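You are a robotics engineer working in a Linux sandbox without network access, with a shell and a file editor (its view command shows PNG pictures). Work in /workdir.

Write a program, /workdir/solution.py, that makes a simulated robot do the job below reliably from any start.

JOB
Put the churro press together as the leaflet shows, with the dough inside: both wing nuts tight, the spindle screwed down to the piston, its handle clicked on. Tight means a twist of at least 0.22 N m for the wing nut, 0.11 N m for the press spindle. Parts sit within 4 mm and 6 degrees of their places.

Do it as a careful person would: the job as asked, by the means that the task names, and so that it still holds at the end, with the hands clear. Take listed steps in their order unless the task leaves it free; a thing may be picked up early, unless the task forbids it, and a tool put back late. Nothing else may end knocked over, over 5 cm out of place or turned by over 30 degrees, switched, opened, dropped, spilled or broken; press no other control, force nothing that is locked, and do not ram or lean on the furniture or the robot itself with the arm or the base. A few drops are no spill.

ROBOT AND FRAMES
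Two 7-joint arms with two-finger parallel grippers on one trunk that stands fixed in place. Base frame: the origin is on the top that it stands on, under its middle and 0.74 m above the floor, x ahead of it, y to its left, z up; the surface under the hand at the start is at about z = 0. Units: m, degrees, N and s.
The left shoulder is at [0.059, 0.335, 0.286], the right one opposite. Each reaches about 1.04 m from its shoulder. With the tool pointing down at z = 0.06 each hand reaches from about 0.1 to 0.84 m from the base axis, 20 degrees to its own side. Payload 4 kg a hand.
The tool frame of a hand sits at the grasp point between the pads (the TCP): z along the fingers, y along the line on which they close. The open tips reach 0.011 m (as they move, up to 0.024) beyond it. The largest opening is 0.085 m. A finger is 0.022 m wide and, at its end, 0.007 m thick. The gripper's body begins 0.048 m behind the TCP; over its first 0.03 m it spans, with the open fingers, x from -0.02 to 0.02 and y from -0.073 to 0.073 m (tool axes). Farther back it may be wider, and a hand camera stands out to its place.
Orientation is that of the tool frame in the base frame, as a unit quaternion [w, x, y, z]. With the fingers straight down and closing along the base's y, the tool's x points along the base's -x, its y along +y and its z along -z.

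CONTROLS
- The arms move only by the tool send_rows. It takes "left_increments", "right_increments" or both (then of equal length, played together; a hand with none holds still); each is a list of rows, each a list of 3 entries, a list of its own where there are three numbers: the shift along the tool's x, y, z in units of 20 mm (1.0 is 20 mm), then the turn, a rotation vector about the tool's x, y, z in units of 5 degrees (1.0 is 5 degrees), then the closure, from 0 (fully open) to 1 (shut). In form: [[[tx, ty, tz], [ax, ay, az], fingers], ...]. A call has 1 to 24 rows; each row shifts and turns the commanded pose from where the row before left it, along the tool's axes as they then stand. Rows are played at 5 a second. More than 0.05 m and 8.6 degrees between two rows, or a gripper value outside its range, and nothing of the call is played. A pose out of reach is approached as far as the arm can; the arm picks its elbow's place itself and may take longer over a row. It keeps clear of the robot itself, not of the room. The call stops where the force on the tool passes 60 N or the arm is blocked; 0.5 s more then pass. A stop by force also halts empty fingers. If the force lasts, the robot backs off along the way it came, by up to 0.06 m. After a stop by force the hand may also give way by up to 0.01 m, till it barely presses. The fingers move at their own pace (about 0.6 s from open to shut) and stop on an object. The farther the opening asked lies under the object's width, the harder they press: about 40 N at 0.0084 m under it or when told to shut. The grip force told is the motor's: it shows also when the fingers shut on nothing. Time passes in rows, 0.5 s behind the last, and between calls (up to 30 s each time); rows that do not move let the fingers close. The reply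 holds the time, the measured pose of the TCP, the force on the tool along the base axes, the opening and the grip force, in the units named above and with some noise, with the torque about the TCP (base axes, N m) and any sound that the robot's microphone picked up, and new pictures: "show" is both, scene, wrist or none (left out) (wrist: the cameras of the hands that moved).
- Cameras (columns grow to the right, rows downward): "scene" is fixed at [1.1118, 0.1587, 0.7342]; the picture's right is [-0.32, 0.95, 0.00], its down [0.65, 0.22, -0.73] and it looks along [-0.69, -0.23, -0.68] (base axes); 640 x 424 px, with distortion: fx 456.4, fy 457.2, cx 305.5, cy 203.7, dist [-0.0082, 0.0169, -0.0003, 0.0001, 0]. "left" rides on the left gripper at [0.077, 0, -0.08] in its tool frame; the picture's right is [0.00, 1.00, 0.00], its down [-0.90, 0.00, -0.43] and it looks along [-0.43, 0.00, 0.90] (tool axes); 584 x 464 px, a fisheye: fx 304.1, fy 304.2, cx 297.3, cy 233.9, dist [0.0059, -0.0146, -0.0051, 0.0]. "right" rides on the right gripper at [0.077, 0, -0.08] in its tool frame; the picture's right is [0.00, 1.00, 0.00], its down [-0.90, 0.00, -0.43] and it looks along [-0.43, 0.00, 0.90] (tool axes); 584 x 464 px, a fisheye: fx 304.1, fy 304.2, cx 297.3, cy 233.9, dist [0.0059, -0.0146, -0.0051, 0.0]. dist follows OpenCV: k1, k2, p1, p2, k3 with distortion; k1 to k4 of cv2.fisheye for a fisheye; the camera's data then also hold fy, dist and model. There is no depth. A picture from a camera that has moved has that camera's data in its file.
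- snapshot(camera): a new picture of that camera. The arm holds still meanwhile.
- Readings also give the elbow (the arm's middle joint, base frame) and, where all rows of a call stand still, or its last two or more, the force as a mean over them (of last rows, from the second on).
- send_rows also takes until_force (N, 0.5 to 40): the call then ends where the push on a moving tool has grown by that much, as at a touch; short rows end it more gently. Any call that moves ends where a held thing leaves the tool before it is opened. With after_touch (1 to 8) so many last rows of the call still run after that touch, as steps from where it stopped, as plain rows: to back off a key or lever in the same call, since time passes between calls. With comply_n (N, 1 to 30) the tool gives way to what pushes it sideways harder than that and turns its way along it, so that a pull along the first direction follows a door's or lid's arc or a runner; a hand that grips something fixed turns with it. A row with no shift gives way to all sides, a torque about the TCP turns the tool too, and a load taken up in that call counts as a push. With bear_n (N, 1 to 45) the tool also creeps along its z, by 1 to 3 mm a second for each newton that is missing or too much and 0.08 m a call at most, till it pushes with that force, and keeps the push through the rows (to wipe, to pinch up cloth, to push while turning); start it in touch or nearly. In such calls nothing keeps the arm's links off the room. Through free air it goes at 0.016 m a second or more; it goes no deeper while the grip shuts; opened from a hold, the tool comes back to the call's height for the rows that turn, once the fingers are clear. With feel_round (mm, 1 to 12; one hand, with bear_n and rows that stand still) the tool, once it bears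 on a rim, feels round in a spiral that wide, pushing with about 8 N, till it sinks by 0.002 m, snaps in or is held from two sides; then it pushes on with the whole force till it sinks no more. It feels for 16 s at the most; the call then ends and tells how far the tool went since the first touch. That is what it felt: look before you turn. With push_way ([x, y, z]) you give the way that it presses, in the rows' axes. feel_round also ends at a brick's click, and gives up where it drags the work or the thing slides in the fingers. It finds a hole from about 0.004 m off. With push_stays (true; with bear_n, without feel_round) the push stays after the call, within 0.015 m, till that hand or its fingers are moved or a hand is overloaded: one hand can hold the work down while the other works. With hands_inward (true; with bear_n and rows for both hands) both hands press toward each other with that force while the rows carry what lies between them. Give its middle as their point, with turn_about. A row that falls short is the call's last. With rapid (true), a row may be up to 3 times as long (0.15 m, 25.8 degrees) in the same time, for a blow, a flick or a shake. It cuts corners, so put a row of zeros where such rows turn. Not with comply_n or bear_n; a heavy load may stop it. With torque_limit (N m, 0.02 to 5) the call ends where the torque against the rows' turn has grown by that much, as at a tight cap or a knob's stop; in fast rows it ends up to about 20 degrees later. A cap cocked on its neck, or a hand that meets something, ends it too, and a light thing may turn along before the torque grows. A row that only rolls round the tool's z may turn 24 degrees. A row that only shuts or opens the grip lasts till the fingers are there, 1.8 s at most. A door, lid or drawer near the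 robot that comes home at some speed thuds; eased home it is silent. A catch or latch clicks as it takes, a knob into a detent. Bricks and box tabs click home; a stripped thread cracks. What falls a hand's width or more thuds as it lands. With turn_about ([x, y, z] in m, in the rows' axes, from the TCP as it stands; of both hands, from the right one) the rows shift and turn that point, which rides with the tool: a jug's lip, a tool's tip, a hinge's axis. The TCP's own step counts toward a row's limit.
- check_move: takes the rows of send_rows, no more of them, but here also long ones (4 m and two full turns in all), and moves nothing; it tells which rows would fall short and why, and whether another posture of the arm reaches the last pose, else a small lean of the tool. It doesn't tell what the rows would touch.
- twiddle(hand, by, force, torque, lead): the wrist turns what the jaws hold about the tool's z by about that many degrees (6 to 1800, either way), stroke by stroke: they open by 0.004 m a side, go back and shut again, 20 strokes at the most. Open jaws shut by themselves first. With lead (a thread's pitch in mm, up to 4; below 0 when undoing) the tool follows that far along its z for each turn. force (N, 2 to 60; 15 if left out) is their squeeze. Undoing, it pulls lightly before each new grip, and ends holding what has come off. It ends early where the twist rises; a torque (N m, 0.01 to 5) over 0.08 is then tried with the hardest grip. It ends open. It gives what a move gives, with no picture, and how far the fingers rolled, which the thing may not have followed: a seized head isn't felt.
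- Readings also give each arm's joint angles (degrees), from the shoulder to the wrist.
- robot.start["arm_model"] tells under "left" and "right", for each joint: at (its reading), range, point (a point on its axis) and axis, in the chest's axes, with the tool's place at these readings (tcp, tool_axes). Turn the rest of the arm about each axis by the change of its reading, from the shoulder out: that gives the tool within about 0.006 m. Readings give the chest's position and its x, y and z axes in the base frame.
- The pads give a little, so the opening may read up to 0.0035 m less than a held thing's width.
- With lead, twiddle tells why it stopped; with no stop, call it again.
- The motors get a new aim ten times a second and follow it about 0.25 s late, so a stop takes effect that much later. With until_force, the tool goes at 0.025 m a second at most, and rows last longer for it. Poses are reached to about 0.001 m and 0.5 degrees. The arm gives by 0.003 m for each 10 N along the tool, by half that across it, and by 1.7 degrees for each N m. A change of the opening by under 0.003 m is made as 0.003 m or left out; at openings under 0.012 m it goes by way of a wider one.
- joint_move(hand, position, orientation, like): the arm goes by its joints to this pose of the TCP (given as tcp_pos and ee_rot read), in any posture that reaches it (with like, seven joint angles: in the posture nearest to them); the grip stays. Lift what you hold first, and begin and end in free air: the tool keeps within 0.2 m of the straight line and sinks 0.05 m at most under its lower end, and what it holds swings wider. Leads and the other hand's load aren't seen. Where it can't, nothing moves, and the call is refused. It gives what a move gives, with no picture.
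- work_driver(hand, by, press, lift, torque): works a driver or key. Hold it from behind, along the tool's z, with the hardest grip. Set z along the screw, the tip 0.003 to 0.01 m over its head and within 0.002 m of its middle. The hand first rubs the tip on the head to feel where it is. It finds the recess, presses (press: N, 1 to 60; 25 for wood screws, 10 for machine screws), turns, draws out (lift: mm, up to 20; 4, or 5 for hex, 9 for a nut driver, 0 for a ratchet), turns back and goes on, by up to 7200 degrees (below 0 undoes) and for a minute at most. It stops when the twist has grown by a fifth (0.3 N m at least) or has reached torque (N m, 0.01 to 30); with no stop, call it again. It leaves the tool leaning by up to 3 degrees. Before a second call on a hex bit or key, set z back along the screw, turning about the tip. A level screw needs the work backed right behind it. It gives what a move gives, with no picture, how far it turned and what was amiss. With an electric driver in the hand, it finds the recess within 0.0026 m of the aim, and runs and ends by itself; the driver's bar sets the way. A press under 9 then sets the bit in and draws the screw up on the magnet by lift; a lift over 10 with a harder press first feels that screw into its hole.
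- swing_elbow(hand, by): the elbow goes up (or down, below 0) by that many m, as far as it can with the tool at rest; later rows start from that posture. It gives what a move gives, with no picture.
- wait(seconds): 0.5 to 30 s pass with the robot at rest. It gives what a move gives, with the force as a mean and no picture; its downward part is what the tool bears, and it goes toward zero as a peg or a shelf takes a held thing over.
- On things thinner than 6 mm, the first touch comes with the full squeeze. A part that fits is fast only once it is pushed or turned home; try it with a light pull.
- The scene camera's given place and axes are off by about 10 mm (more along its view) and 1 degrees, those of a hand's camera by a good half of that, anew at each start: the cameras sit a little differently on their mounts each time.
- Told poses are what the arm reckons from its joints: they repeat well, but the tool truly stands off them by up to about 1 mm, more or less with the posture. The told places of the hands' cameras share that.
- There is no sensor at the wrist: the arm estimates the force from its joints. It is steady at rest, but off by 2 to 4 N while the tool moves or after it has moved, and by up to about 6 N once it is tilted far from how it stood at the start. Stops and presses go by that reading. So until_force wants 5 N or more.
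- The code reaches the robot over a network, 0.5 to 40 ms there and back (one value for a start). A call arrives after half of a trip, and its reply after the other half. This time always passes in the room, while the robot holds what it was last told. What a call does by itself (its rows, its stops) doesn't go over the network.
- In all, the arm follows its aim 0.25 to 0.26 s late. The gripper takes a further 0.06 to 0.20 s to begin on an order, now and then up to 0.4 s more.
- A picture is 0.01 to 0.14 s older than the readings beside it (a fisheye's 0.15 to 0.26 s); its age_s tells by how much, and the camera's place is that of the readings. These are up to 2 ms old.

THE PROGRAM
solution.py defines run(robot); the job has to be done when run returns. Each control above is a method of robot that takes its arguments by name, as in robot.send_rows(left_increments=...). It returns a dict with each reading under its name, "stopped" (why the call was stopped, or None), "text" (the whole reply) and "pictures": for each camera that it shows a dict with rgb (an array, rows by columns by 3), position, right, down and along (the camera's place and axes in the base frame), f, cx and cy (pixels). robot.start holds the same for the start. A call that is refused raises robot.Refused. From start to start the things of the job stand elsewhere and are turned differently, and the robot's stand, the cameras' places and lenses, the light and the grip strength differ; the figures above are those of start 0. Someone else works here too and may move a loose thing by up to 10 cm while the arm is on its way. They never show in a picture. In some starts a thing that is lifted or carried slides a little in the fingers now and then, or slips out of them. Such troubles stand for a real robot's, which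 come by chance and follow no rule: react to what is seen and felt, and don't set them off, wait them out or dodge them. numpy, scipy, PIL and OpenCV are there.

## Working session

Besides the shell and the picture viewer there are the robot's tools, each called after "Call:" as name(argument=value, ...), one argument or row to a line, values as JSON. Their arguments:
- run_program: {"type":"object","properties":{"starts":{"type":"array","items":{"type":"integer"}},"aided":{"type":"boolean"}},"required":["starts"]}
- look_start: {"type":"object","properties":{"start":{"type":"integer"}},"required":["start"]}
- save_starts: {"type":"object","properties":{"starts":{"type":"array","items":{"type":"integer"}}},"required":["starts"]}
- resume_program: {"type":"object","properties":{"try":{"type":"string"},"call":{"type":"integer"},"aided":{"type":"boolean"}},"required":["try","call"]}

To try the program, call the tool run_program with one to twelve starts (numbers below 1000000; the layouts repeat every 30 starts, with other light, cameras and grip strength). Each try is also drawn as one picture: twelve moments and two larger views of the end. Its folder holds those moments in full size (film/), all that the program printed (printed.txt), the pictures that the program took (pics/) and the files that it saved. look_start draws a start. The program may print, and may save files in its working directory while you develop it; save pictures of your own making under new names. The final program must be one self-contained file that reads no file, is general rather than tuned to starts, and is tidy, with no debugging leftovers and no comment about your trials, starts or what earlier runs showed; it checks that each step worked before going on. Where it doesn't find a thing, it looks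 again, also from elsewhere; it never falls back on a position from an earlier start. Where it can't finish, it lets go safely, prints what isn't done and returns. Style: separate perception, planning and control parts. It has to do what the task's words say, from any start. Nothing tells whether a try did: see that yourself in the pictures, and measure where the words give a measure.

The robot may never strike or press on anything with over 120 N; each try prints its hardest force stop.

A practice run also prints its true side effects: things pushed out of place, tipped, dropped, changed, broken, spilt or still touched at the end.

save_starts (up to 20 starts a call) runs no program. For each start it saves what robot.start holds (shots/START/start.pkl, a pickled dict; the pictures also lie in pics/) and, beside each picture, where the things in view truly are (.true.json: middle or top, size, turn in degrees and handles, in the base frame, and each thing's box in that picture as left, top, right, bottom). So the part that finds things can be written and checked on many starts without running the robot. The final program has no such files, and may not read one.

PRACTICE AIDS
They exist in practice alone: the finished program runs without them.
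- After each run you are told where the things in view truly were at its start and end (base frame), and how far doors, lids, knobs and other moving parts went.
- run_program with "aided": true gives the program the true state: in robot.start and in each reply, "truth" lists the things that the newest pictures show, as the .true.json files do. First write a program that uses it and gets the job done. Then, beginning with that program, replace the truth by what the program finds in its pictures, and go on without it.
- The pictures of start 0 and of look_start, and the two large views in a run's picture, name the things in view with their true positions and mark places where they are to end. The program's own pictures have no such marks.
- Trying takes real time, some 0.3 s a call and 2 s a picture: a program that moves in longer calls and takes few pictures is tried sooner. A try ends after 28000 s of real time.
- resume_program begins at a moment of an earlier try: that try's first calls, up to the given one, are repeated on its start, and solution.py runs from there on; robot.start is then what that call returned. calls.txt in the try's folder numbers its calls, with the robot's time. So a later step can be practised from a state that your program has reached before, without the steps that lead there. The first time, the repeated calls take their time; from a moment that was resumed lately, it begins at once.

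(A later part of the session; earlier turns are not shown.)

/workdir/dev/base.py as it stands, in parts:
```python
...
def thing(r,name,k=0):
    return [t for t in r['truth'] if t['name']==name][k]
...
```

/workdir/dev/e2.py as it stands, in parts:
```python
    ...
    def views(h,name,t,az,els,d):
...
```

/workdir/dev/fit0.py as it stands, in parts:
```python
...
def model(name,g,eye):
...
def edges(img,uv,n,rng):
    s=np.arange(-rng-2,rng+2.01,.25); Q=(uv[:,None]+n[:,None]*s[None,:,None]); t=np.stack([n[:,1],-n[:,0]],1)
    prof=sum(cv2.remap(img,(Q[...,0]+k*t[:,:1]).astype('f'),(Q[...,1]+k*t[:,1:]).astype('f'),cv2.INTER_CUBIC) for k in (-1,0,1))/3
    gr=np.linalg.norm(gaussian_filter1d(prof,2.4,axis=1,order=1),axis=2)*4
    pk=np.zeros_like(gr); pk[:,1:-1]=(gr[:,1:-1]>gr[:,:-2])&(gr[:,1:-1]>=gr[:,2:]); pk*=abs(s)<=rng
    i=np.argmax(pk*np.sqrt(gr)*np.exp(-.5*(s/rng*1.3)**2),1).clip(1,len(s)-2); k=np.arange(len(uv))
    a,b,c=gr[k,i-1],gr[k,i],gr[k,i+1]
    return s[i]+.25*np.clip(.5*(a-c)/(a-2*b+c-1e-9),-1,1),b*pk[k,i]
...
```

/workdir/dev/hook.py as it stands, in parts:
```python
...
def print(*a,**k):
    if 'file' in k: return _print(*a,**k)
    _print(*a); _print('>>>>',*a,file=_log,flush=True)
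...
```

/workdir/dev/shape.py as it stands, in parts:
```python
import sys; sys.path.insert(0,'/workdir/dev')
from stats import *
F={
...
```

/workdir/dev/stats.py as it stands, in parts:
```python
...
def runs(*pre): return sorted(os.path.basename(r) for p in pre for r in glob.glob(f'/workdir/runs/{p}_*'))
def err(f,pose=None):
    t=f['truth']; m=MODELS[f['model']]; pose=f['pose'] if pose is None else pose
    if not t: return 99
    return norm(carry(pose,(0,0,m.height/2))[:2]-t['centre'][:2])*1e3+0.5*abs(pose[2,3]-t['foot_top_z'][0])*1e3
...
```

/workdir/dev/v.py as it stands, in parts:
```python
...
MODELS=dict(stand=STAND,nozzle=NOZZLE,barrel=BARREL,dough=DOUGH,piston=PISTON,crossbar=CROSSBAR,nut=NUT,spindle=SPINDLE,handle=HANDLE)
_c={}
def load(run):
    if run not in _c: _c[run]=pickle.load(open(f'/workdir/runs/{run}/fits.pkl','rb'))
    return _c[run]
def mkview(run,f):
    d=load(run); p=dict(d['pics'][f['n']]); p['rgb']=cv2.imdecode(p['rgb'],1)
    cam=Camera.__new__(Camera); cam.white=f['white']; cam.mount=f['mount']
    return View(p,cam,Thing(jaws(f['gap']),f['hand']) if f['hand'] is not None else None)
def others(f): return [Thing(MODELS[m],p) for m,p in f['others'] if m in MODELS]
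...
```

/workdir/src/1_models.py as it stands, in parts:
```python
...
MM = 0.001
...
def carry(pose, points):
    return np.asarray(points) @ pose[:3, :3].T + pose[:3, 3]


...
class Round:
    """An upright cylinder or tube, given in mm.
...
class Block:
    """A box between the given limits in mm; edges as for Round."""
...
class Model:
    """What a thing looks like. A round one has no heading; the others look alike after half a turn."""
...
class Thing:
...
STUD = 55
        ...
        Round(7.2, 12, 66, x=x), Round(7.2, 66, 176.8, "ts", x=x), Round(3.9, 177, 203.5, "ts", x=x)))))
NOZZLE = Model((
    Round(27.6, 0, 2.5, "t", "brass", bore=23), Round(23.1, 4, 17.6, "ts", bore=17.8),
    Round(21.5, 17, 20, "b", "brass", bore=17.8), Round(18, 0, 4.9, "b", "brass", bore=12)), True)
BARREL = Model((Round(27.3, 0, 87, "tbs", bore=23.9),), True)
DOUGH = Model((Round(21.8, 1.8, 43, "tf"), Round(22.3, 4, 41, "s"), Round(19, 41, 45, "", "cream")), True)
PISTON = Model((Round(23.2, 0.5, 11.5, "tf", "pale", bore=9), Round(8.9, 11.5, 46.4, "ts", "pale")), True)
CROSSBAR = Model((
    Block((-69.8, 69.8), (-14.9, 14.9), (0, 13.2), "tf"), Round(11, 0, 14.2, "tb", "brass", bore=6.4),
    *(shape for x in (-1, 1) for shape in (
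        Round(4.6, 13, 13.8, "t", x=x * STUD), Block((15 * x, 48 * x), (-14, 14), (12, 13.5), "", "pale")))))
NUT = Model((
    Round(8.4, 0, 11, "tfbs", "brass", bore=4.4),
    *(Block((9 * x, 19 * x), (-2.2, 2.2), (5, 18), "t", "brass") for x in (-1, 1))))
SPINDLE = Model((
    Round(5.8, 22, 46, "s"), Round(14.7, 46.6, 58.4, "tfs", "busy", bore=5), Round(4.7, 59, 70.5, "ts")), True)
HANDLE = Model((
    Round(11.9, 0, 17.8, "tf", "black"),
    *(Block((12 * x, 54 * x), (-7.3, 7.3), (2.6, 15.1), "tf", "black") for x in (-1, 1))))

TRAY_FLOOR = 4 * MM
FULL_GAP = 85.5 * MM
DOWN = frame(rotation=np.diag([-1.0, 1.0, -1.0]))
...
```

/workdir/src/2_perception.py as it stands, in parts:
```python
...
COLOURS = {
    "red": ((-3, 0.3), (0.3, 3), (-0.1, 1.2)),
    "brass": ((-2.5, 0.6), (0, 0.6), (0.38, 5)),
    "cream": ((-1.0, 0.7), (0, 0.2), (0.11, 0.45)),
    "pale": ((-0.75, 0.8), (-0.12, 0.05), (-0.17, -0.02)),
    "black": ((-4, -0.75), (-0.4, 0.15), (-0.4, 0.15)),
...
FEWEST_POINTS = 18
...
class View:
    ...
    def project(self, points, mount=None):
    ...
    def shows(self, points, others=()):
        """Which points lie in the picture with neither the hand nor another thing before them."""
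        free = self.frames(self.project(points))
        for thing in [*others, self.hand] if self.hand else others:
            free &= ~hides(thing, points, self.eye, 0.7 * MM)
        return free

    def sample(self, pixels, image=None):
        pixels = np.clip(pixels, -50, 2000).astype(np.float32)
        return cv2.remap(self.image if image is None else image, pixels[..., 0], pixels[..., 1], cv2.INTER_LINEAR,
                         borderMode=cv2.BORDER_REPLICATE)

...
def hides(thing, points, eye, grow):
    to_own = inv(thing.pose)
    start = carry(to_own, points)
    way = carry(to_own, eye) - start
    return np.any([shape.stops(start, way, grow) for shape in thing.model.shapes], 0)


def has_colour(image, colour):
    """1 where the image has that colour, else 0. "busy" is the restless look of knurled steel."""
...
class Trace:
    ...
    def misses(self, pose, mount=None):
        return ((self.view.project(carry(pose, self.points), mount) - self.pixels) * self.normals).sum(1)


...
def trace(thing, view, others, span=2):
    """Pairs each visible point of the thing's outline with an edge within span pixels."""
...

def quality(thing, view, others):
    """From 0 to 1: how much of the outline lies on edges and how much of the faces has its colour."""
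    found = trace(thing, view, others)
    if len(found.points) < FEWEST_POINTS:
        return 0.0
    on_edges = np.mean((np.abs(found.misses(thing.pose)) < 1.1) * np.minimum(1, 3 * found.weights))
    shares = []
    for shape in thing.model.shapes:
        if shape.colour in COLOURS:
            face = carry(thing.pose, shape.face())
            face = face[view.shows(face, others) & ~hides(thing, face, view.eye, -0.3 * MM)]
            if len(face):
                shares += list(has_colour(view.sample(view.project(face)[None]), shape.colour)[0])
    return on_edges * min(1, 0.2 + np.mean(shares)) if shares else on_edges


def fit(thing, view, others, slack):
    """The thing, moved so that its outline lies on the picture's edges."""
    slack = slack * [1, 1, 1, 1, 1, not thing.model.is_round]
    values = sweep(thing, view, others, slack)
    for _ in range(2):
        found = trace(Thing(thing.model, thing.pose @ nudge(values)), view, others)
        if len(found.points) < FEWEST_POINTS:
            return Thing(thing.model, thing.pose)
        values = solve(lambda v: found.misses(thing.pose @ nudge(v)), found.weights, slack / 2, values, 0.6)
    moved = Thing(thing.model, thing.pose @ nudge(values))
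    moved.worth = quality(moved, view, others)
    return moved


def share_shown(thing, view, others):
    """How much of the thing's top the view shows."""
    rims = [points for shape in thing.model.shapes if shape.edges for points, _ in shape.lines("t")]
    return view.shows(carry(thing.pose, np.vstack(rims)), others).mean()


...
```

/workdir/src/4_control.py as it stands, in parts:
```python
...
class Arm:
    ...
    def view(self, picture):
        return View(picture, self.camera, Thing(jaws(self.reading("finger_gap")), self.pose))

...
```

```bash
cd /workdir; ls dev runs; cat dev/P.py dev/v.py dev/stats.py; ls runs/022_start4; nproc; free -g
```

```text
dev:
P.py
base.py
cam.py
col.py
crop.py
data.py
e1.py
e10.py
e11.py
e12.py
e13.py
e14.py
e15.py
e2.py
e3.py
e4.py
e5.py
e6.py
e7.py
e8.py
e9.py
fit0.py
g3.pkl
geo.py
hook.py
ins.sh
lf.py
reach.py
shape.py
show.py
slides.py
stats.py
t1.py
t2.py
t3.py
t4.py
t5.py
t6.py
t7.py
tight.py
v.py

runs:
002_start1
004_start0
005_start3
006_start3
007_start3
008_start3
009_start3
010_start3
011_start3
012_start3
013_start3
014_start3
015_start3
016_start3
017_start3
018_start3
019_start3
020_start16
020_start22
021_start3
022_start0
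022_start10
022_start12
022_start16
022_start2
022_start20
022_start22
022_start25
022_start27
022_start4
022_start5
022_start8
"""loads the sources for offline use, with drawing helpers"""
import pickle,glob,sys,time,types
src=''.join(open(f).read() for f in sorted(glob.glob('/workdir/src/[1-5]_*.py')))
exec(compile(src,'sol','exec'),globals())
def q2R(q): return Rotation.from_quat([q[1],q[2],q[3],q[0]]).as_matrix()
def hand_of(l,h): return Thing(jaws(l[h+'_finger_gap']),frame(l[h+'_tcp_pos'],q2R(l[h+'_ee_rot'])))
MODELS=dict(stand=STAND,nozzle=NOZZLE,barrel=BARREL,dough=DOUGH,piston=PISTON,crossbar=CROSSBAR,nut=NUT,spindle=SPINDLE,handle=HANDLE)
def overlay(view,thing,others=(),size=400,text='',pad=12,span=2):
    t=trace(thing,view,others,span); uv=view.project(carry(thing.pose,t.points)) if len(t.points) else view.project(thing.place[None])
    c=(uv.min(0)+uv.max(0))/2; half=max(uv.max(0)-uv.min(0))/2+pad; s=size/2/half
    A=np.array([[-s,0,size/2+s*c[0]],[0,-s,size/2+s*c[1]]])
    im=cv2.warpAffine(view.image,A,(size,size),flags=cv2.INTER_CUBIC); im=(215*np.clip(im,0,1.25)**.75).astype('u1')
    if len(t.points):
        ok=(abs(t.misses(thing.pose))<1.1)&(t.weights>.15)
        for p,o in zip(uv@A[:,:2].T+A[:,2],ok): cv2.circle(im,(int(p[0]*16),int(p[1]*16)),20,(0,255,0) if o else (255,0,255),-1,cv2.LINE_AA,4)
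    cv2.putText(im,text,(3,14),0,.45,(255,255,0),1,cv2.LINE_AA); return im
def sheet(ims,cols=4,out='/workdir/pics/t.png'):
    ims=list(ims)
    while len(ims)%cols: ims.append(ims[0]*0)
    cv2.imwrite(out,np.vstack([np.hstack(ims[i:i+cols]) for i in range(0,len(ims),cols)])[...,::-1])
"""usage: v.py run n[:model] ...   shows pictures n of a run with the last (or best) fit drawn"""
import sys,pickle; sys.path.insert(0,'/workdir/dev')
from P import *
MODELS=dict(stand=STAND,nozzle=NOZZLE,barrel=BARREL,dough=DOUGH,piston=PISTON,crossbar=CROSSBAR,nut=NUT,spindle=SPINDLE,handle=HANDLE)
_c={}
def load(run):
    if run not in _c: _c[run]=pickle.load(open(f'/workdir/runs/{run}/fits.pkl','rb'))
    return _c[run]
def mkview(run,f):
    d=load(run); p=dict(d['pics'][f['n']]); p['rgb']=cv2.imdecode(p['rgb'],1)
    cam=Camera.__new__(Camera); cam.white=f['white']; cam.mount=f['mount']
    return View(p,cam,Thing(jaws(f['gap']),f['hand']) if f['hand'] is not None else None)
def others(f): return [Thing(MODELS[m],p) for m,p in f['others'] if m in MODELS]
def draw(view,things,oth=(),scale=3,pad=40,size=480,plain=False):
    pts=np.vstack([view.project(carry(t.pose,surface(t.model))) for t in things]); c=(pts.min(0)+pts.max(0))/2; h=max((pts.max(0)-pts.min(0)).max()/2+pad/2,50)
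    s=size/(2*h); M=np.array([[s,0,-(c[0]-h)*s],[0,s,-(c[1]-h)*s]])
    im=np.clip(view.image**0.6*230,0,255).astype(np.uint8); im=cv2.warpAffine(im,M,(size,size),flags=cv2.INTER_CUBIC)
    if not plain:
      for t in things:
        tr=trace(t,view,oth)
        if len(tr.points)==0: continue
        px=view.project(carry(t.pose,tr.points)); ok=(np.abs(tr.misses(t.pose))<1.1)*(tr.weights>0.2)
        for p,o in zip(px,ok): cv2.circle(im,tuple(np.rint(M[:,:2]@p+M[:,2]).astype(int).tolist()),1,(0,255,0) if o else (255,0,0),-1)
    return im
def save(ims,cols=3):
    while len(ims)%cols: ims.append(0*ims[0])
    cv2.imwrite('/workdir/pics/t.png',np.vstack([np.hstack(ims[i:i+cols]) for i in range(0,len(ims),cols)])[...,::-1])
if __name__=='__main__':
    ims=[]
    for a in sys.argv[1:]:
        if 'start' in a: run=a; continue
        n,m=(a.split(':')+[None])[:2]
        fs=[f for f in load(run)['fits'] if f['n']==int(n) and (m is None or f['model']==m)]; f=max(fs,key=lambda f:f['worth'])
        im=draw(mkview(run,f),[Thing(MODELS[f['model']],f['pose'])],others(f)); cv2.putText(im,f"{run[4:]} {n} {f['model']} {f['worth']:.2f}",(4,14),0,0.5,(255,255,0)); ims.append(im)
    save(ims)
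import sys; sys.path.insert(0,'/workdir/dev')
from v import *
import os,collections
def runs(*pre): return sorted(os.path.basename(r) for p in pre for r in glob.glob(f'/workdir/runs/{p}_*'))
def err(f,pose=None):
    t=f['truth']; m=MODELS[f['model']]; pose=f['pose'] if pose is None else pose
    if not t: return 99
    return norm(carry(pose,(0,0,m.height/2))[:2]-t['centre'][:2])*1e3+0.5*abs(pose[2,3]-t['foot_top_z'][0])*1e3
if __name__=='__main__':
    G=collections.defaultdict(list); FP=collections.defaultdict(list)
    for run in runs(*sys.argv[1:]):
        best={}
        for f in load(run)['fits']:
            k=(f['n'],f['model'],f['where'],tuple(f['truth']['centre']) if f['truth'] else 0)
            if err(f)<7:
                if k not in best or f['worth']>best[k]['worth']: best[k]=f
            elif f['worth']>0.5 and f['truth'] and 'calibrate' not in f['where']: FP[f['model'],f['where']].append((round(float(f["worth"]),2),run[9:],f['n']))
        for f in best.values(): G[f['model'],f['where']].append((round(float(f["worth"]),2),run[9:],f['n']))
    for k in sorted(G):
        v=sorted(G[k]); print(k,len(v),'med',v[len(v)//2][0],' '.join(f'{a}@{b}:{c}' for a,b,c in v[:4]))
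    print('FALSE')
    for k in sorted(FP):
        v=sorted(FP[k])[::-1]; print(k,len(v),' '.join(f'{a}@{b}:{c}' for a,b,c in v[:5]))
calls.txt
film
film.png
fits.pkl
log.txt
pics
printed.txt
solution.py
2
               total        used        free      shared  buff/cache   available
Mem:               3           0           3           0           0           3
Swap:              0           0           0
```

View /workdir/start0/pics/000_scene.png

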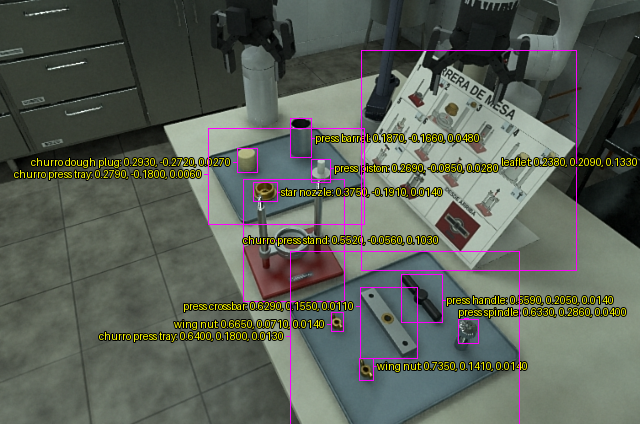

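```bash
cd /workdir; cp -r src src_022; python - <<'E'
import re
p='src/1_models.py'; s=open(p).read()
a=s.index('NOZZLE = Model(('); b=s.index('TRAY_FLOOR =')
s=s[:a]+'''NOZZLE = Model((
    Round(27.6, 0, 3.7, "t", "brass", bore=23), Round(23.2, 4, 17.9, "ts", bore=17.9),
    Round(21.5, 17, 20.1, "b", "brass", bore=17.9), Round(18, 0, 4.9, "b", "brass", bore=12)), True)
BARREL = Model((Round(27.4, 0, 87.2, "tbs", bore=23.9),), True)
DOUGH = Model((Round(21.7, 2.8, 43, "tf"), Round(21.9, 4, 41, "s"), Round(19, 41, 45, "", "cream")), True)
PISTON = Model((Round(23.4, 1, 11.5, "tf", "pale", bore=9), Round(8.9, 11.5, 46.4, "ts", "pale")), True)
CROSSBAR = Model((
    Block((-70, 70), (-14.9, 14.9), (0.3, 13.7), "tf"), Round(10.9, 0, 14.8, "tb", "brass", bore=6.4),
    *(shape for x in (-1, 1) for shape in (
        Round(4.7, 13, 13.9, "t", x=x * STUD), Block((15 * x, 48 * x), (-14, 14), (12, 13.8), "", "pale")))))
NUT = Model((
    Round(8.3, 0.7, 11.5, "tfbs", "brass", bore=4.4),
    *(shape for x in (-1, 1) for shape in (
        Block((8 * x, 14 * x), (-2, 2), (2, 14)), Block((13.5 * x, 17.9 * x), (-1.9, 1.9), (8, 18.8), "t", "brass")))))
SPINDLE = Model((
    Round(5.9, 22, 46, "s"), Round(14.6, 47, 58.6, "tfs", "busy", bore=5), Round(4.7, 59, 71, "ts")), True)
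HANDLE = Model((
    Round(11.7, 0.1, 16.5, "fs"), Round(10.1, 16.5, 20.3, "t", "black"),
    *(Block((12 * x, 53.8 * x), (-7.6, 7.6), (4.3, 14.9), "tf", "black") for x in (-1, 1))))

'''+s[b:]
open(p,'w').write(s)

p='src/2_perception.py'; s=open(p).read()
a=s.index('def quality('); b=s.index('def fit(thing')
s=s[:a]+'''def quality(thing, view, others):
    """From 0 to 1: how much of the outline lies on edges."""
    found = trace(thing, view, others)
    if len(found.points) < FEWEST_POINTS:
        return 0.0
    return np.mean((np.abs(found.misses(thing.pose)) < 1.1) * np.minimum(1, 3 * found.weights))


def likeness(thing, view, others):
    """From 0.2 to 1: how much of the thing's faces has its colour."""
    shares = []
    for shape in thing.model.shapes:
        if shape.colour in COLOURS:
            face = carry(thing.pose, shape.face())
            face = face[view.shows(face, others) & ~hides(thing, face, view.eye, -0.3 * MM)]
            if len(face):
                shares += list(has_colour(view.sample(view.project(face)[None]), shape.colour)[0])
    return min(1, 0.2 + np.mean(shares)) if shares else 1


'''+s[b:]
open(p,'w').write(s)
E
cat > dev/refit.py <<'E'
"""re-runs stored fits with the present sources: usage refit.py 022 [where-substring]"""
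import sys; sys.path.insert(0,'/workdir/dev')
from stats import *
G=collections.defaultdict(list); FP=collections.defaultdict(list); E=collections.defaultdict(list)
sub=sys.argv[2] if len(sys.argv)>2 else ''
for run in runs(sys.argv[1]):
    best={}; views={}
    for f in load(run)['fits']:
        if 'calibrate' in f['where'] or sub not in f['where']: continue
        if f['n'] not in views: views={f['n']:mkview(run,f)}
        v=views[f['n']]; v.camera.mount=f['mount']
        t=fit(Thing(MODELS[f['model']],f['guess']),v,others(f),f['slack']); lk=likeness(t,v,others(f))
        k=(f['n'],f['model'],f['where'],tuple(f['truth']['centre']) if f['truth'] else 0)
        e=err(f,t.pose); rec=(round(float(t.worth),2),round(float(lk),2),run[9:],f['n'])
        if e<7:
            if k not in best or t.worth>best[k][0][0]: best[k]=(rec,e)
        elif t.worth>0.5 and f['truth'] and share_shown(t,v,others(f))>0.6: FP[f['model'],f['where']].append(rec)
    for k,(rec,e) in best.items(): G[k[1],k[2]].append(rec); E[k[1],k[2]].append(e)
    _c.clear()
fm=lambda v:' '.join(f'{a}/{l}@{b}:{c}' for a,l,b,c in v)
for k in sorted(G):
    v=sorted(G[k]); print(k,len(v),'med',v[len(v)//2][0],'err %.1f/%.1f'%(np.median(E[k]),max(E[k])),fm(v[:3]),'| lk',fm(sorted(v,key=lambda r:r[1])[:2]))
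print('FALSE')
for k in sorted(FP):
    v=sorted(FP[k])[::-1]; print(k,len(v),fm(v[:4]),'| prod',fm(sorted(v,key=lambda r:-r[0]*r[1])[:3]))
E
sed -i 's/^from v import \*/from v import *\nfrom v import _c/' dev/stats.py; sed -i 's/^from stats import \*/from stats import *\nfrom v import _c/' dev/refit.py
time python dev/refit.py 022
```

```text
('barrel', 'confirm.see_part') 11 med 0.91 err 1.7/2.4 0.85/1.0@5:55 0.87/1.0@25:54 0.9/1.0@12:56 | lk 0.85/1.0@5:55 0.87/1.0@25:54
('barrel', 'fit_part.take') 11 med 0.8 err 1.7/2.3 0.74/1.0@22:40 0.77/1.0@16:41 0.79/1.0@20:40 | lk 0.74/1.0@22:40 0.77/1.0@16:41
('barrel', 'line_up.see_load') 22 med 0.83 err 1.7/3.0 0.63/1.0@20:46 0.71/1.0@20:49 0.71/1.0@5:46 | lk 0.63/1.0@20:46 0.71/1.0@20:49
('barrel', 'line_up.see_part') 44 med 0.89 err 1.6/2.6 0.78/1.0@10:93 0.79/1.0@0:97 0.8/1.0@27:70 | lk 0.78/1.0@10:93 0.79/1.0@0:97
('barrel', 'survey.search') 26 med 0.81 err 1.8/3.1 0.72/1.0@10:18 0.75/1.0@5:15 0.76/1.0@10:41 | lk 0.72/1.0@10:18 0.75/1.0@5:15
('barrel', 'take.see_load') 11 med 0.82 err 1.3/2.3 0.69/1.0@16:45 0.7/1.0@22:44 0.75/1.0@20:44 | lk 0.69/1.0@16:45 0.7/1.0@22:44
('crossbar', 'confirm.see_part') 11 med 0.94 err 1.4/2.7 0.85/1.0@5:118 0.92/1.0@20:131 0.93/0.95@12:119 | lk 0.94/0.82@10:121 0.93/0.95@12:119
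('crossbar', 'fit_part.take') 13 med 0.97 err 1.6/2.8 0.95/1.0@5:103 0.96/0.82@0:110 0.96/0.92@8:103 | lk 0.96/0.82@0:110 0.97/0.82@10:106
('crossbar', 'line_up.see_load') 24 med 0.94 err 1.8/3.1 0.86/0.82@10:112 0.88/0.79@5:109 0.88/0.86@10:115 | lk 0.94/0.61@25:135 0.94/0.7@25:128
('crossbar', 'line_up.see_part') 22 med 0.93 err 2.0/2.8 0.82/1.0@20:314 0.83/0.95@12:293 0.84/1.0@20:317 | lk 0.83/0.95@12:293 0.88/0.95@25:322
('crossbar', 'survey.search') 31 med 0.99 err 2.0/4.8 0.77/1.0@2:40 0.79/1.0@5:98 0.85/0.29@2:51 | lk 0.85/0.29@2:51 0.77/1.0@2:40
('crossbar', 'take.see_load') 13 med 0.97 err 1.6/2.6 0.87/0.61@4:107 0.92/0.92@10:110 0.93/0.67@27:107 | lk 0.87/0.61@4:107 0.93/0.67@27:107
('dough', 'confirm.see_part') 11 med 0.88 err 1.4/3.0 0.81/0.79@8:76 0.82/0.91@4:76 0.82/0.95@10:79 | lk 0.85/0.73@22:76 0.96/0.73@16:77
('dough', 'fit_part.take') 11 med 0.97 err 1.5/2.9 0.93/1.0@10:63 0.95/1.0@25:59 0.96/1.0@16:61 | lk 0.93/1.0@10:63 0.95/1.0@25:59
('dough', 'line_up.see_load') 22 med 0.68 err 2.1/3.8 0.61/1.0@8:67 0.63/1.0@20:67 0.63/1.0@20:70 | lk 0.61/1.0@8:67 0.63/1.0@20:67
('dough', 'survey.search') 48 med 0.97 err 1.6/3.7 0.87/1.0@16:16 0.9/1.0@10:41 0.92/1.0@22:38 | lk 0.87/1.0@16:16 0.9/1.0@10:41
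('dough', 'take.see_load') 11 med 0.69 err 1.9/5.9 0.62/1.0@20:65 0.62/1.0@8:65 0.63/1.0@25:64 | lk 0.62/1.0@20:65 0.62/1.0@8:65
('handle', 'confirm.see_part') 18 med 0.75 err 1.6/2.8 0.6/1.0@20:418 0.64/1.0@10:468 0.66/1.0@22:413 | lk 0.88/0.43@10:454 0.9/0.52@25:449
('handle', 'fit_part.take') 28 med 0.96 err 1.6/2.4 0.93/0.52@4:416 0.93/1.0@20:393 0.94/0.47@12:386 | lk 0.95/0.43@12:378 0.97/0.43@27:392
('handle', 'line_up.see_load') 18 med 0.9 err 1.4/2.7 0.83/1.0@8:391 0.85/1.0@20:399 0.85/1.0@8:388 | lk 0.92/0.47@10:445 0.91/0.52@10:448
('handle', 'survey.search') 79 med 0.92 err 2.0/5.5 0.59/1.0@27:123 0.74/1.0@10:104 0.74/1.0@20:114 | lk 0.97/0.84@4:414 0.98/0.84@4:398
('handle', 'take.see_load') 8 med 0.93 err 1.5/2.4 0.82/1.0@5:390 0.88/1.0@22:388 0.91/0.7@25:438 | lk 0.93/0.52@8:386 0.91/0.7@25:438
('nozzle', 'confirm.see_part') 11 med 0.84 err 1.7/2.5 0.78/1.0@22:35 0.8/1.0@20:35 0.83/1.0@12:36 | lk 0.78/1.0@22:35 0.8/1.0@20:35
('nozzle', 'fit_part.take') 12 med 0.92 err 1.6/2.5 0.86/1.0@22:20 0.87/1.0@5:20 0.88/1.0@20:20 | lk 0.86/1.0@22:20 0.87/1.0@5:20
('nozzle', 'line_up.see_load') 23 med 0.93 err 1.7/3.0 0.86/1.0@4:26 0.87/1.0@20:29 0.88/1.0@20:26 | lk 0.9/0.99@10:32 0.86/1.0@4:26
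('nozzle', 'line_up.see_part') 22 med 0.77 err 1.9/2.9 0.0/0.6@4:49 0.0/0.7@25:48 0.0/0.78@5:49 | lk 0.0/0.6@4:49 0.0/0.7@25:48
('nozzle', 'survey.search') 24 med 0.91 err 1.6/4.1 0.79/1.0@12:16 0.81/1.0@2:16 0.83/1.0@4:15 | lk 0.79/1.0@12:16 0.81/1.0@2:16
('nozzle', 'take.see_load') 12 med 0.92 err 1.6/2.2 0.89/1.0@2:25 0.89/1.0@20:24 0.89/1.0@8:24 | lk 0.89/1.0@2:25 0.89/1.0@20:24
('nut', 'confirm.see_part') 40 med 0.82 err 1.6/3.6 0.67/1.0@5:221 0.69/0.87@10:246 0.69/1.0@22:302 | lk 0.91/0.53@27:215 0.69/0.87@10:246
('nut', 'fit_part.take') 24 med 0.83 err 1.9/2.9 0.76/1.0@16:150 0.79/1.0@16:241 0.79/1.0@5:123 | lk 0.82/0.53@27:125 0.87/0.7@8:131
('nut', 'grip_on_press.see_part') 16 med 0.84 err 1.8/2.8 0.74/0.59@10:271 0.77/1.0@4:240 0.78/1.0@20:245 | lk 0.74/0.59@10:271 0.88/0.98@27:240
('nut', 'line_up.see_load') 44 med 0.84 err 2.0/3.8 0.73/0.98@10:141 0.75/0.98@10:263 0.78/0.81@16:247 | lk 0.8/0.7@8:214 0.82/0.7@8:211
('nut', 'survey.search') 97 med 0.89 err 1.8/5.3 0.71/0.87@2:40 0.75/1.0@2:34 0.76/0.87@2:40 | lk 0.87/0.81@2:34 0.88/0.81@4:98
('nut', 'take.see_load') 22 med 0.78 err 2.4/3.9 0.63/1.0@22:129 0.7/1.0@16:154 0.7/1.0@20:231 | lk 0.77/0.98@4:127 0.79/0.98@20:140
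('piston', 'confirm.see_part') 11 med 0.91 err 1.5/2.3 0.86/1.0@10:99 0.86/1.0@5:96 0.88/1.0@20:96 | lk 0.92/0.95@8:96 1.0/0.98@25:95
('piston', 'fit_part.take') 11 med 0.9 err 1.6/2.7 0.77/1.0@4:81 0.87/1.0@20:81 0.88/1.0@8:81 | lk 0.77/1.0@4:81 0.87/1.0@20:81
('piston', 'line_up.see_load') 22 med 0.84 err 1.8/2.9 0.64/1.0@10:93 0.66/1.0@10:90 0.68/1.0@25:89 | lk 0.89/0.77@8:90 0.88/0.8@22:90
('piston', 'survey.search') 49 med 0.87 err 1.8/4.1 0.68/1.0@20:79 0.73/1.0@2:16 0.74/1.0@12:80 | lk 0.68/1.0@20:79 0.73/1.0@2:16
('piston', 'take.see_load') 11 med 0.9 err 2.0/3.0 0.82/1.0@25:84 0.88/0.88@5:85 0.88/1.0@22:85 | lk 0.94/0.82@8:85 0.88/0.88@5:85
('spindle', 'confirm.see_part') 13 med 0.78 err 1.9/2.8 0.6/1.0@20:323 0.67/1.0@20:387 0.71/1.0@5:381 | lk 0.6/1.0@20:323 0.67/1.0@20:387
('spindle', 'fit_part.take') 11 med 0.75 err 2.5/6.5 0.65/1.0@22:307 0.65/1.0@5:309 0.68/1.0@20:308 | lk 0.65/1.0@22:307 0.65/1.0@5:309
('spindle', 'grip_on_press.see_part') 2 med 0.86 err 1.5/1.8 0.8/1.0@20:327 0.86/1.0@0:334 | lk 0.8/1.0@20:327 0.86/1.0@0:334
('spindle', 'line_up.see_load') 22 med 0.74 err 2.1/3.7 0.64/1.0@20:314 0.65/1.0@0:326 0.68/1.0@22:316 | lk 0.64/1.0@20:314 0.65/1.0@0:326
('spindle', 'line_up.see_part') 18 med 0.7 err 1.7/2.9 0.0/1.0@10:445 0.0/1.0@20:399 0.0/1.0@22:390 | lk 0.0/1.0@10:445 0.0/1.0@20:399
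('spindle', 'survey.search') 41 med 0.79 err 2.2/4.6 0.58/1.0@20:306 0.67/1.0@5:307 0.68/1.0@12:99 | lk 0.58/1.0@20:306 0.67/1.0@5:307
('spindle', 'take.see_load') 11 med 0.72 err 1.8/4.3 0.63/1.0@0:321 0.65/1.0@20:312 0.67/1.0@5:313 | lk 0.63/1.0@0:321 0.65/1.0@20:312
('stand', 'see_stand.fitted') 349 med 0.93 err 1.7/3.4 0.8/0.91@4:215 0.8/1.0@20:29 0.8/1.0@5:55 | lk 1.0/0.7@16:111 1.0/0.77@16:138
FALSE
('barrel', 'survey.search') 15 0.73/1.0@2:38 0.67/1.0@12:16 0.66/1.0@10:18 0.65/1.0@2:51 | prod 0.73/1.0@2:38 0.67/1.0@12:16 0.66/1.0@10:18
('crossbar', 'survey.search') 2 0.57/0.73@2:36 0.53/0.76@2:16 | prod 0.57/0.73@2:36 0.53/0.76@2:16
('dough', 'survey.search') 28 0.76/0.2@20:15 0.75/0.2@10:18 0.73/0.2@2:42 0.72/0.2@8:15 | prod 0.5/0.79@2:42 0.76/0.2@20:15 0.75/0.2@10:18
('dough', 'take.see_load') 2 0.77/1.0@16:66 0.76/1.0@27:65 | prod 0.77/1.0@16:66 0.76/1.0@27:65
('handle', 'survey.search') 29 0.65/0.93@25:427 0.62/1.0@5:121 0.62/0.88@25:427 0.6/0.88@25:112 | prod 0.62/1.0@5:121 0.65/0.93@25:427 0.59/1.0@5:15
('nozzle', 'survey.search') 8 0.59/0.94@25:14 0.57/0.96@27:15 0.56/1.0@25:14 0.56/0.94@16:16 | prod 0.56/1.0@25:14 0.59/0.94@25:14 0.57/0.96@27:15
('nut', 'survey.search') 96 0.71/0.2@25:37 0.67/1.0@27:15 0.67/0.64@27:123 0.66/0.2@5:38 | prod 0.67/1.0@27:15 0.64/1.0@25:14 0.63/1.0@12:16
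('piston', 'survey.search') 6 0.68/0.2@20:18 0.59/0.2@5:18 0.58/1.0@4:18 0.57/1.0@10:21 | prod 0.58/1.0@4:18 0.57/1.0@10:21 0.53/1.0@2:44
('spindle', 'survey.search') 47 0.69/1.0@25:114 0.66/1.0@5:15 0.66/1.0@25:14 0.65/1.0@12:16 | prod 0.69/1.0@25:114 0.66/1.0@5:15 0.66/1.0@25:14
('spindle', 'take.see_load') 1 0.61/1.0@20:312 | prod 0.61/1.0@20:312
real	1m5.526s
user	1m56.924s
sys	0m0.369s
```

```bash
cd /workdir; python dev/v.py 022_start20 306:spindle 308:spindle 312:spindle 314:spindle 323:spindle 022_start22 307:spindle; grep -h "spindle q" runs/022_start{20,22,5}/log.txt | grep -v search | cut -c1-170
```

```text
      fit fit_part.take spindle q0.60 at[474.5, 254.6, 0.8] h0.0 tilt0.0 moved[-0.7, 0.4, -1.8] err[-1.5, 4.5] z-3.2 yaw0.0 ttilt0
      fit take.see_load spindle q0.50 at[474.4, 254.8, 0.7] h120.0 tilt0.1 moved[0.3, -0.1, -0.1] err[-1.7, 3.9] z-3.3 yaw0.0 ttilt1
      fit take.see_load spindle q0.64 at[475.3, 251.8, 3.1] h120.0 tilt0.8 moved[-2.8, 0.6, 2.3] err[-0.3, 1.1] z-0.9 yaw0.0 ttilt1
      fit take.see_load spindle q0.68 at[475.1, 251.5, 3.2] h120.0 tilt1.1 moved[-0.2, 0.3, 0.1] err[-0.3, 0.9] z-0.8 yaw0.0 ttilt1
      fit line_up.see_load spindle q0.71 at[599.8, -80.4, 234.9] h142.2 tilt0.4 moved[-0.0, -0.4, 0.0] err[-1.4, 1.5] z-1.1 yaw0.0 ttilt1
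      fit line_up.see_load spindle q0.65 at[599.8, -80.1, 234.5] h142.2 tilt0.5 moved[0.2, -0.6, -0.3] err[-1.5, 1.8] z-1.5 yaw0.0 ttilt1
      fit line_up.see_load spindle q0.70 at[600.8, -79.7, 204.2] h142.6 tilt0.3 moved[0.6, -0.1, -0.2] err[-1.2, 1.5] z-0.8 yaw0.0 ttilt0
      fit line_up.see_load spindle q0.68 at[601.0, -80.0, 203.8] h142.6 tilt0.7 moved[0.3, 0.0, -0.5] err[-1.2, 1.4] z-1.2 yaw0.0 ttilt0
      fit confirm.see_part spindle q0.69 at[601.0, -79.8, 184.9] h142.8 tilt0.1 moved[0.2, -0.2, -1.0] err[-1.0, 2.3] z-1.1 yaw0.0 ttilt0
      fit grip_on_press.see_part spindle q0.76 at[601.2, -82.5, 185.7] h142.9 tilt0.1 moved[-1.4, 0.3, 0.3] err[-0.8, -0.5] z-0.3 yaw0.0 ttilt0
      fit confirm.see_part spindle q0.65 at[600.7, -81.3, 175.0] h95.3 tilt0.1 moved[0.5, -0.5, -0.4] err[-1.2, 0.7] z-1.0 yaw0.0 ttilt0
      fit line_up.see_part spindle q0.44 at[600.9, -80.6, 175.2] h95.2 tilt0.1 moved[0.2, -0.6, 0.1] err[-1.1, 1.5] z-0.8 yaw0.0 ttilt0
      fit line_up.see_part spindle q0.92 at[600.7, -82.3, 175.3] h95.1 tilt0.1 moved[-1.4, -0.3, 0.0] err[-1.3, -0.3] z-0.7 yaw0.0 ttilt0
      fit fit_part.take spindle q0.69 at[604.4, 263.3, 2.3] h0.0 tilt0.0 moved[-0.1, 0.6, -0.6] err[1.4, 1.3] z-1.7 yaw0.0 ttilt0
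      fit take.see_load spindle q0.68 at[605.3, 264.1, 2.6] h120.0 tilt0.0 moved[0.2, -1.5, 0.3] err[1.3, 1.1] z-1.4 yaw0.0 ttilt1
      fit take.see_load spindle q0.76 at[605.6, 263.6, 3.9] h120.0 tilt0.2 moved[-0.4, -1.4, 1.6] err[1.7, 0.5] z-0.1 yaw0.0 ttilt1
      fit line_up.see_load spindle q0.68 at[427.3, -35.8, 234.9] h134.5 tilt0.1 moved[0.3, 0.0, 0.2] err[0.3, 2.3] z-1.1 yaw0.0 ttilt1
      fit line_up.see_load spindle q0.69 at[427.5, -37.3, 235.7] h134.5 tilt1.1 moved[-1.0, 1.0, 1.0] err[0.6, 1.3] z-0.3 yaw0.0 ttilt1
      fit line_up.see_load spindle q0.65 at[426.4, -35.8, 204.8] h134.5 tilt0.2 moved[-0.3, 0.3, 0.2] err[0.5, 1.3] z-1.2 yaw0.0 ttilt1
      fit line_up.see_load spindle q0.62 at[425.5, -35.6, 205.5] h134.5 tilt1.3 moved[0.4, 0.7, 0.9] err[0.3, 1.1] z-0.5 yaw0.0 ttilt1
      fit confirm.see_part spindle q0.78 at[426.1, -35.3, 176.0] h85.5 tilt0.1 moved[0.4, -0.4, 0.2] err[1.0, 0.7] z-0.0 yaw0.0 ttilt0
      fit line_up.see_part spindle q0.84 at[425.3, -36.4, 175.6] h85.6 tilt0.2 moved[-0.2, 1.1, 0.0] err[0.4, -0.4] z-0.4 yaw0.0 ttilt0
      fit line_up.see_part spindle q0.77 at[425.4, -36.2, 175.8] h85.7 tilt0.1 moved[-1.3, 1.0, 0.0] err[0.4, -0.2] z-0.2 yaw0.0 ttilt0
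      fit fit_part.take spindle q0.68 at[648.7, 300.3, 2.5] h-0.0 tilt0.0 moved[-0.3, 0.9, -1.0] err[0.7, 1.3] z-1.5 yaw0.0 ttilt0
      fit take.see_load spindle q0.63 at[649.2, 301.6, 2.5] h135.0 tilt0.1 moved[0.6, -1.7, 0.0] err[1.2, 1.6] z-1.5 yaw0.0 ttilt2
      fit take.see_load spindle q0.58 at[648.8, 300.8, 3.3] h135.0 tilt0.7 moved[0.2, -0.9, 0.9] err[1.3, 0.9] z-0.7 yaw0.0 ttilt2
      fit line_up.see_load spindle q0.62 at[460.8, -1.1, 236.2] h134.5 tilt0.3 moved[0.2, 0.6, 0.3] err[0.9, 2.0] z-0.8 yaw0.0 ttilt2
      fit line_up.see_load spindle q0.76 at[460.8, -3.5, 237.5] h134.5 tilt1.9 moved[-1.6, 2.3, 1.7] err[1.3, 0.5] z0.5 yaw0.0 ttilt2
      fit line_up.see_load spindle q0.75 at[460.9, -4.0, 237.7] h134.5 tilt2.3 moved[-0.5, 0.3, 0.2] err[1.4, 0.3] z0.7 yaw0.0 ttilt2
      fit line_up.see_load spindle q0.74 at[461.5, -0.9, 204.9] h134.5 tilt0.1 moved[0.3, 0.0, 0.1] err[0.5, 0.1] z-0.1 yaw0.0 ttilt1
      fit line_up.see_load spindle q0.73 at[461.5, -0.8, 204.7] h134.5 tilt0.3 moved[0.4, -0.0, -0.2] err[0.3, 0.3] z-0.3 yaw0.0 ttilt1
      fit confirm.see_part spindle q0.72 at[462.5, -0.8, 176.3] h91.8 tilt0.1 moved[0.1, -0.2, 0.5] err[1.5, 0.2] z0.3 yaw0.0 ttilt0
      fit line_up.see_part spindle q0.77 at[461.3, 0.7, 175.9] h91.9 tilt0.1 moved[1.3, 0.7, -0.0] err[0.4, 1.7] z-0.1 yaw0.0 ttilt0
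      fit line_up.see_part spindle q0.89 at[461.5, 0.5, 176.0] h91.8 tilt0.1 moved[1.4, 0.6, -0.0] err[0.5, 1.6] z-0.0 yaw0.0 ttilt0
```

View /workdir/pics/t.png

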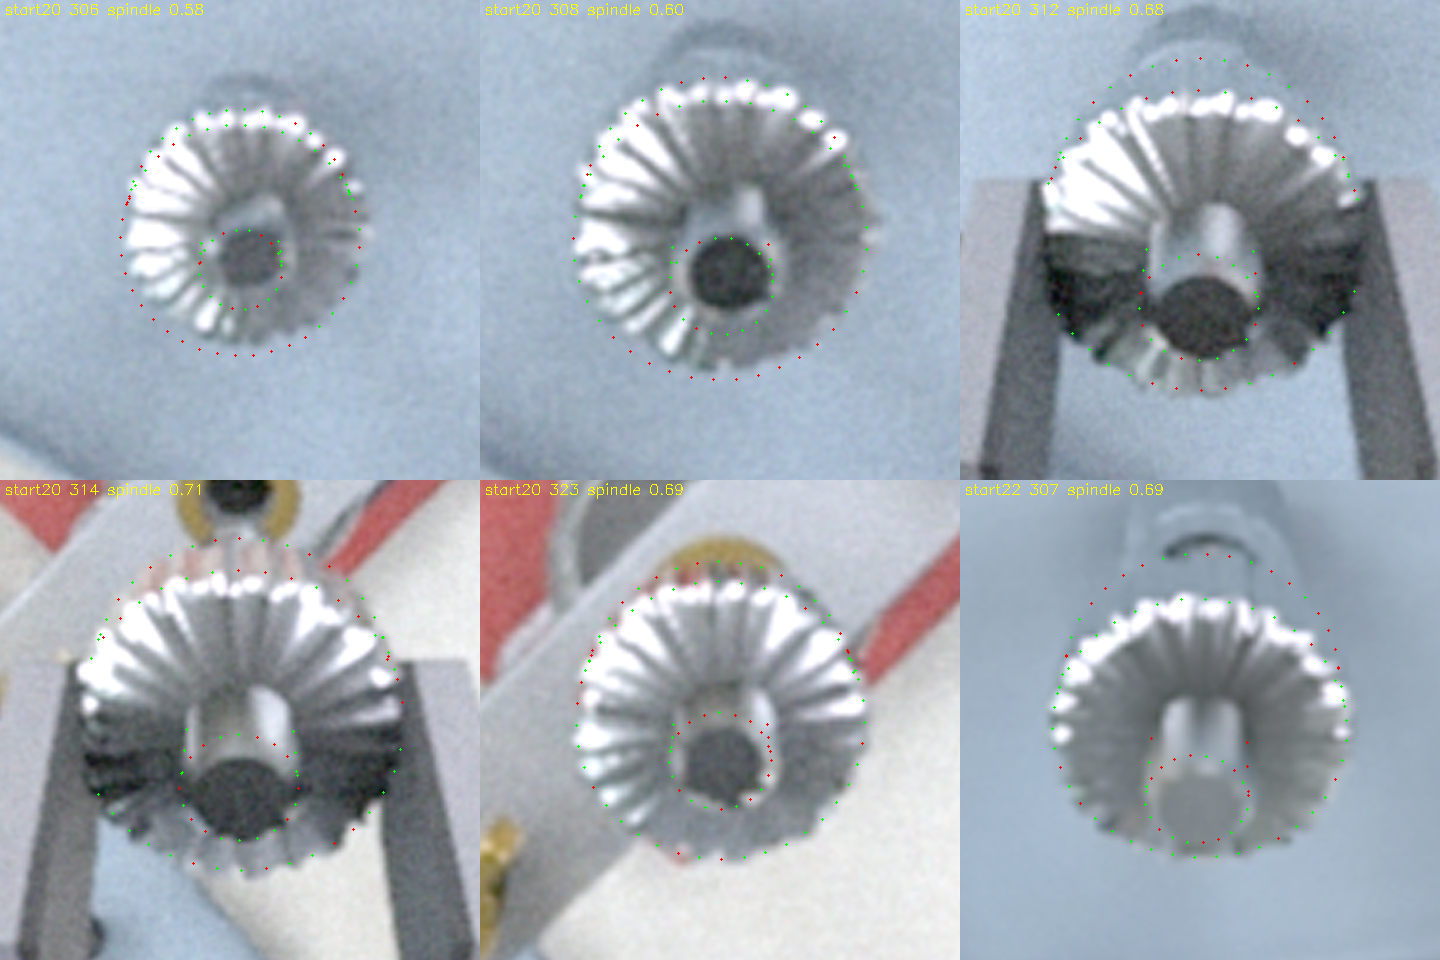

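```bash
cd /workdir; cat dev/shape.py
```

```text
import sys; sys.path.insert(0,'/workdir/dev')
from stats import *
F={
'handle':(dict(r=11.9,hz=16.5,r2=10.3,top=19,f=0.5,w=7.3,L=54.3,z0=5,z1=13.5,w2=5,L2=52,z2=16),lambda p:Model((Round(p['r'],p['f'],p['hz'],'fs'),Round(p['r2'],p['hz'],p['top'],'t'),*(Block((12*x,p['L']*x),(-p['w'],p['w']),(p['z0'],p['z1']),'tf') for x in(-1,1))))),
'nut':(dict(r=8.5,f=0,top=11,b=4.6,x0=13.5,x1=18.8,w=2.2,z0=8,z1=19),lambda p:Model((Round(p['r'],p['f'],p['top'],'tfbs',bore=p['b']),*(s for x in(-1,1) for s in(Block((p['x0']*x,p['x1']*x),(-p['w'],p['w']),(p['z0'],p['z1']),'t'),Block((8*x,14*x),(-2,2),(2,14))))))),
'spindle':(dict(r0=5.8,r=14.7,f=46.6,t=58.4,r2=4.7,top=71.5),lambda p:Model((Round(p['r0'],22,46,'s'),Round(p['r'],p['f'],p['t'],'tfs'),Round(p['r2'],59,p['top'],'ts')),True)),
'piston':(dict(r=23.2,f=0.5,t=11.5,r2=8.9,top=46.4),lambda p:Model((Round(p['r'],p['f'],p['t'],'tf'),Round(p['r2'],11.5,p['top'],'ts')),True)),
'dough':(dict(r=21.8,f=1.8,t=43,r2=22.3),lambda p:Model((Round(p['r'],p['f'],p['t'],'tf'),Round(p['r2'],4,41,'s'),Round(19,41,45,'')),True)),
'barrel':(dict(r=27.3,t=87,b=23.9),lambda p:Model((Round(p['r'],0,p['t'],'tbs',bore=p['b']),),True)),
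'nozzle':(dict(r=27.6,t=2.5,r2=23.1,t2=17.6,b=17.8,t3=20,b4=12,t4=4.9),lambda p:Model((Round(p['r'],0,p['t'],'t',bore=23),Round(p['r2'],4,p['t2'],'ts',bore=17.8),Round(21.5,17,p['t3'],'b',bore=p['b']),Round(18,0,p['t4'],'b',bore=p['b4'])),True)),
'crossbar':(dict(L=69.8,w=14.9,f=0,t=13.2,r=11,t2=14.2,b=6.4,h=4.6,t3=13.8,S=55),lambda p:Model((Block((-p['L'],p['L']),(-p['w'],p['w']),(p['f'],p['t']),'tf'),Round(p['r'],0,p['t2'],'tb',bore=p['b']),*(Round(p['h'],13,p['t3'],'t',x=x*p['S']) for x in(-1,1))))),
}
def data(name,pre):
    out=[]
    for run in runs(*pre):
        best={}
        for f in load(run)['fits']:
            if f['model']==name and err(f)<6 and f['truth']['tilt']==0 and f['worth']>0.3 and f['slack'][3]<0.05:
                k=(f['n'],tuple(f['truth']['centre']))
                if k not in best or f['worth']>best[k]['worth']: best[k]=f
        out+=[(run,f) for f in best.values()]
    return out
def allpts(m,eye): return np.vstack([p for s in m.shapes for p,_ in s.lines(s.edges,eye)])
for name in sys.argv[1:]:
    p,mk=F[name]; p=dict(p); p0=dict(p); D=data(name,['022'])
    far=[d for d in D if 'search' in d[1]['where']]; D=[d for d in D if 'search' not in d[1]['where']]+far[::3]
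    V=[mkview(r,f) for r,f in D]; poses=[at_height(upright(f['pose']),f['truth']['foot_top_z'][0]) for r,f in D]
    for it in range(5):
        m=mk(p); H=np.eye(len(p))/1.0**2; g=np.array([p[k]-p0[k] for k in p])/1.0**2; Q=[]
        for i,((r,f),v) in enumerate(zip(D,V)):
            t=fit(Thing(m,poses[i]),v,others(f),np.array([.002,.002,1e-5,1e-5,1e-5,.02])); poses[i]=t.pose; Q.append(t.worth)
            tr=trace(t,v,others(f))
            if len(tr.points)<18: continue
            eye=carry(inv(t.pose),v.eye); A=allpts(m,eye); idx=np.argmin(norm(A[None]-tr.points[:,None],axis=2),1)
            miss=tr.misses(t.pose); J=[]
            for k in p:
                B=allpts(mk({**p,k:p[k]+1e-3}),eye)
                J.append((Trace(v,B[idx],tr.pixels,tr.normals,None).misses(t.pose)-miss)/1e-3 if B.shape==A.shape else 0*miss)
            J=np.array(J).T; Jp=np.stack([(tr.misses(t.pose@nudge(1e-6*u))-miss)/1e-3 for u in np.eye(6)[[0,1,2,5]]],1)
            w=tr.weights/(1+(miss/0.8)**2)*20/max(40,len(miss)); S=np.linalg.inv(Jp.T*w@Jp+np.diag([.01,.01,2,1e-4]))
            C=J.T*w@Jp; H+=J.T*w@J-C@S@C.T; g+=J.T*w@miss-C@S@(Jp.T*w@miss)
        e=np.array([carry(P,(0,0,.01))[:2]-f['truth']['centre'][:2] for P,(r,f) in zip(poses,D)])
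        print(name,len(D),'q mean %.3f min %.2f'%(np.mean(Q),np.min(Q)),{k:round(float(x),1) for k,x in p.items()},flush=True)
        for k,d in zip(p,np.linalg.solve(H,-g)): p[k]+=1.3*d
```

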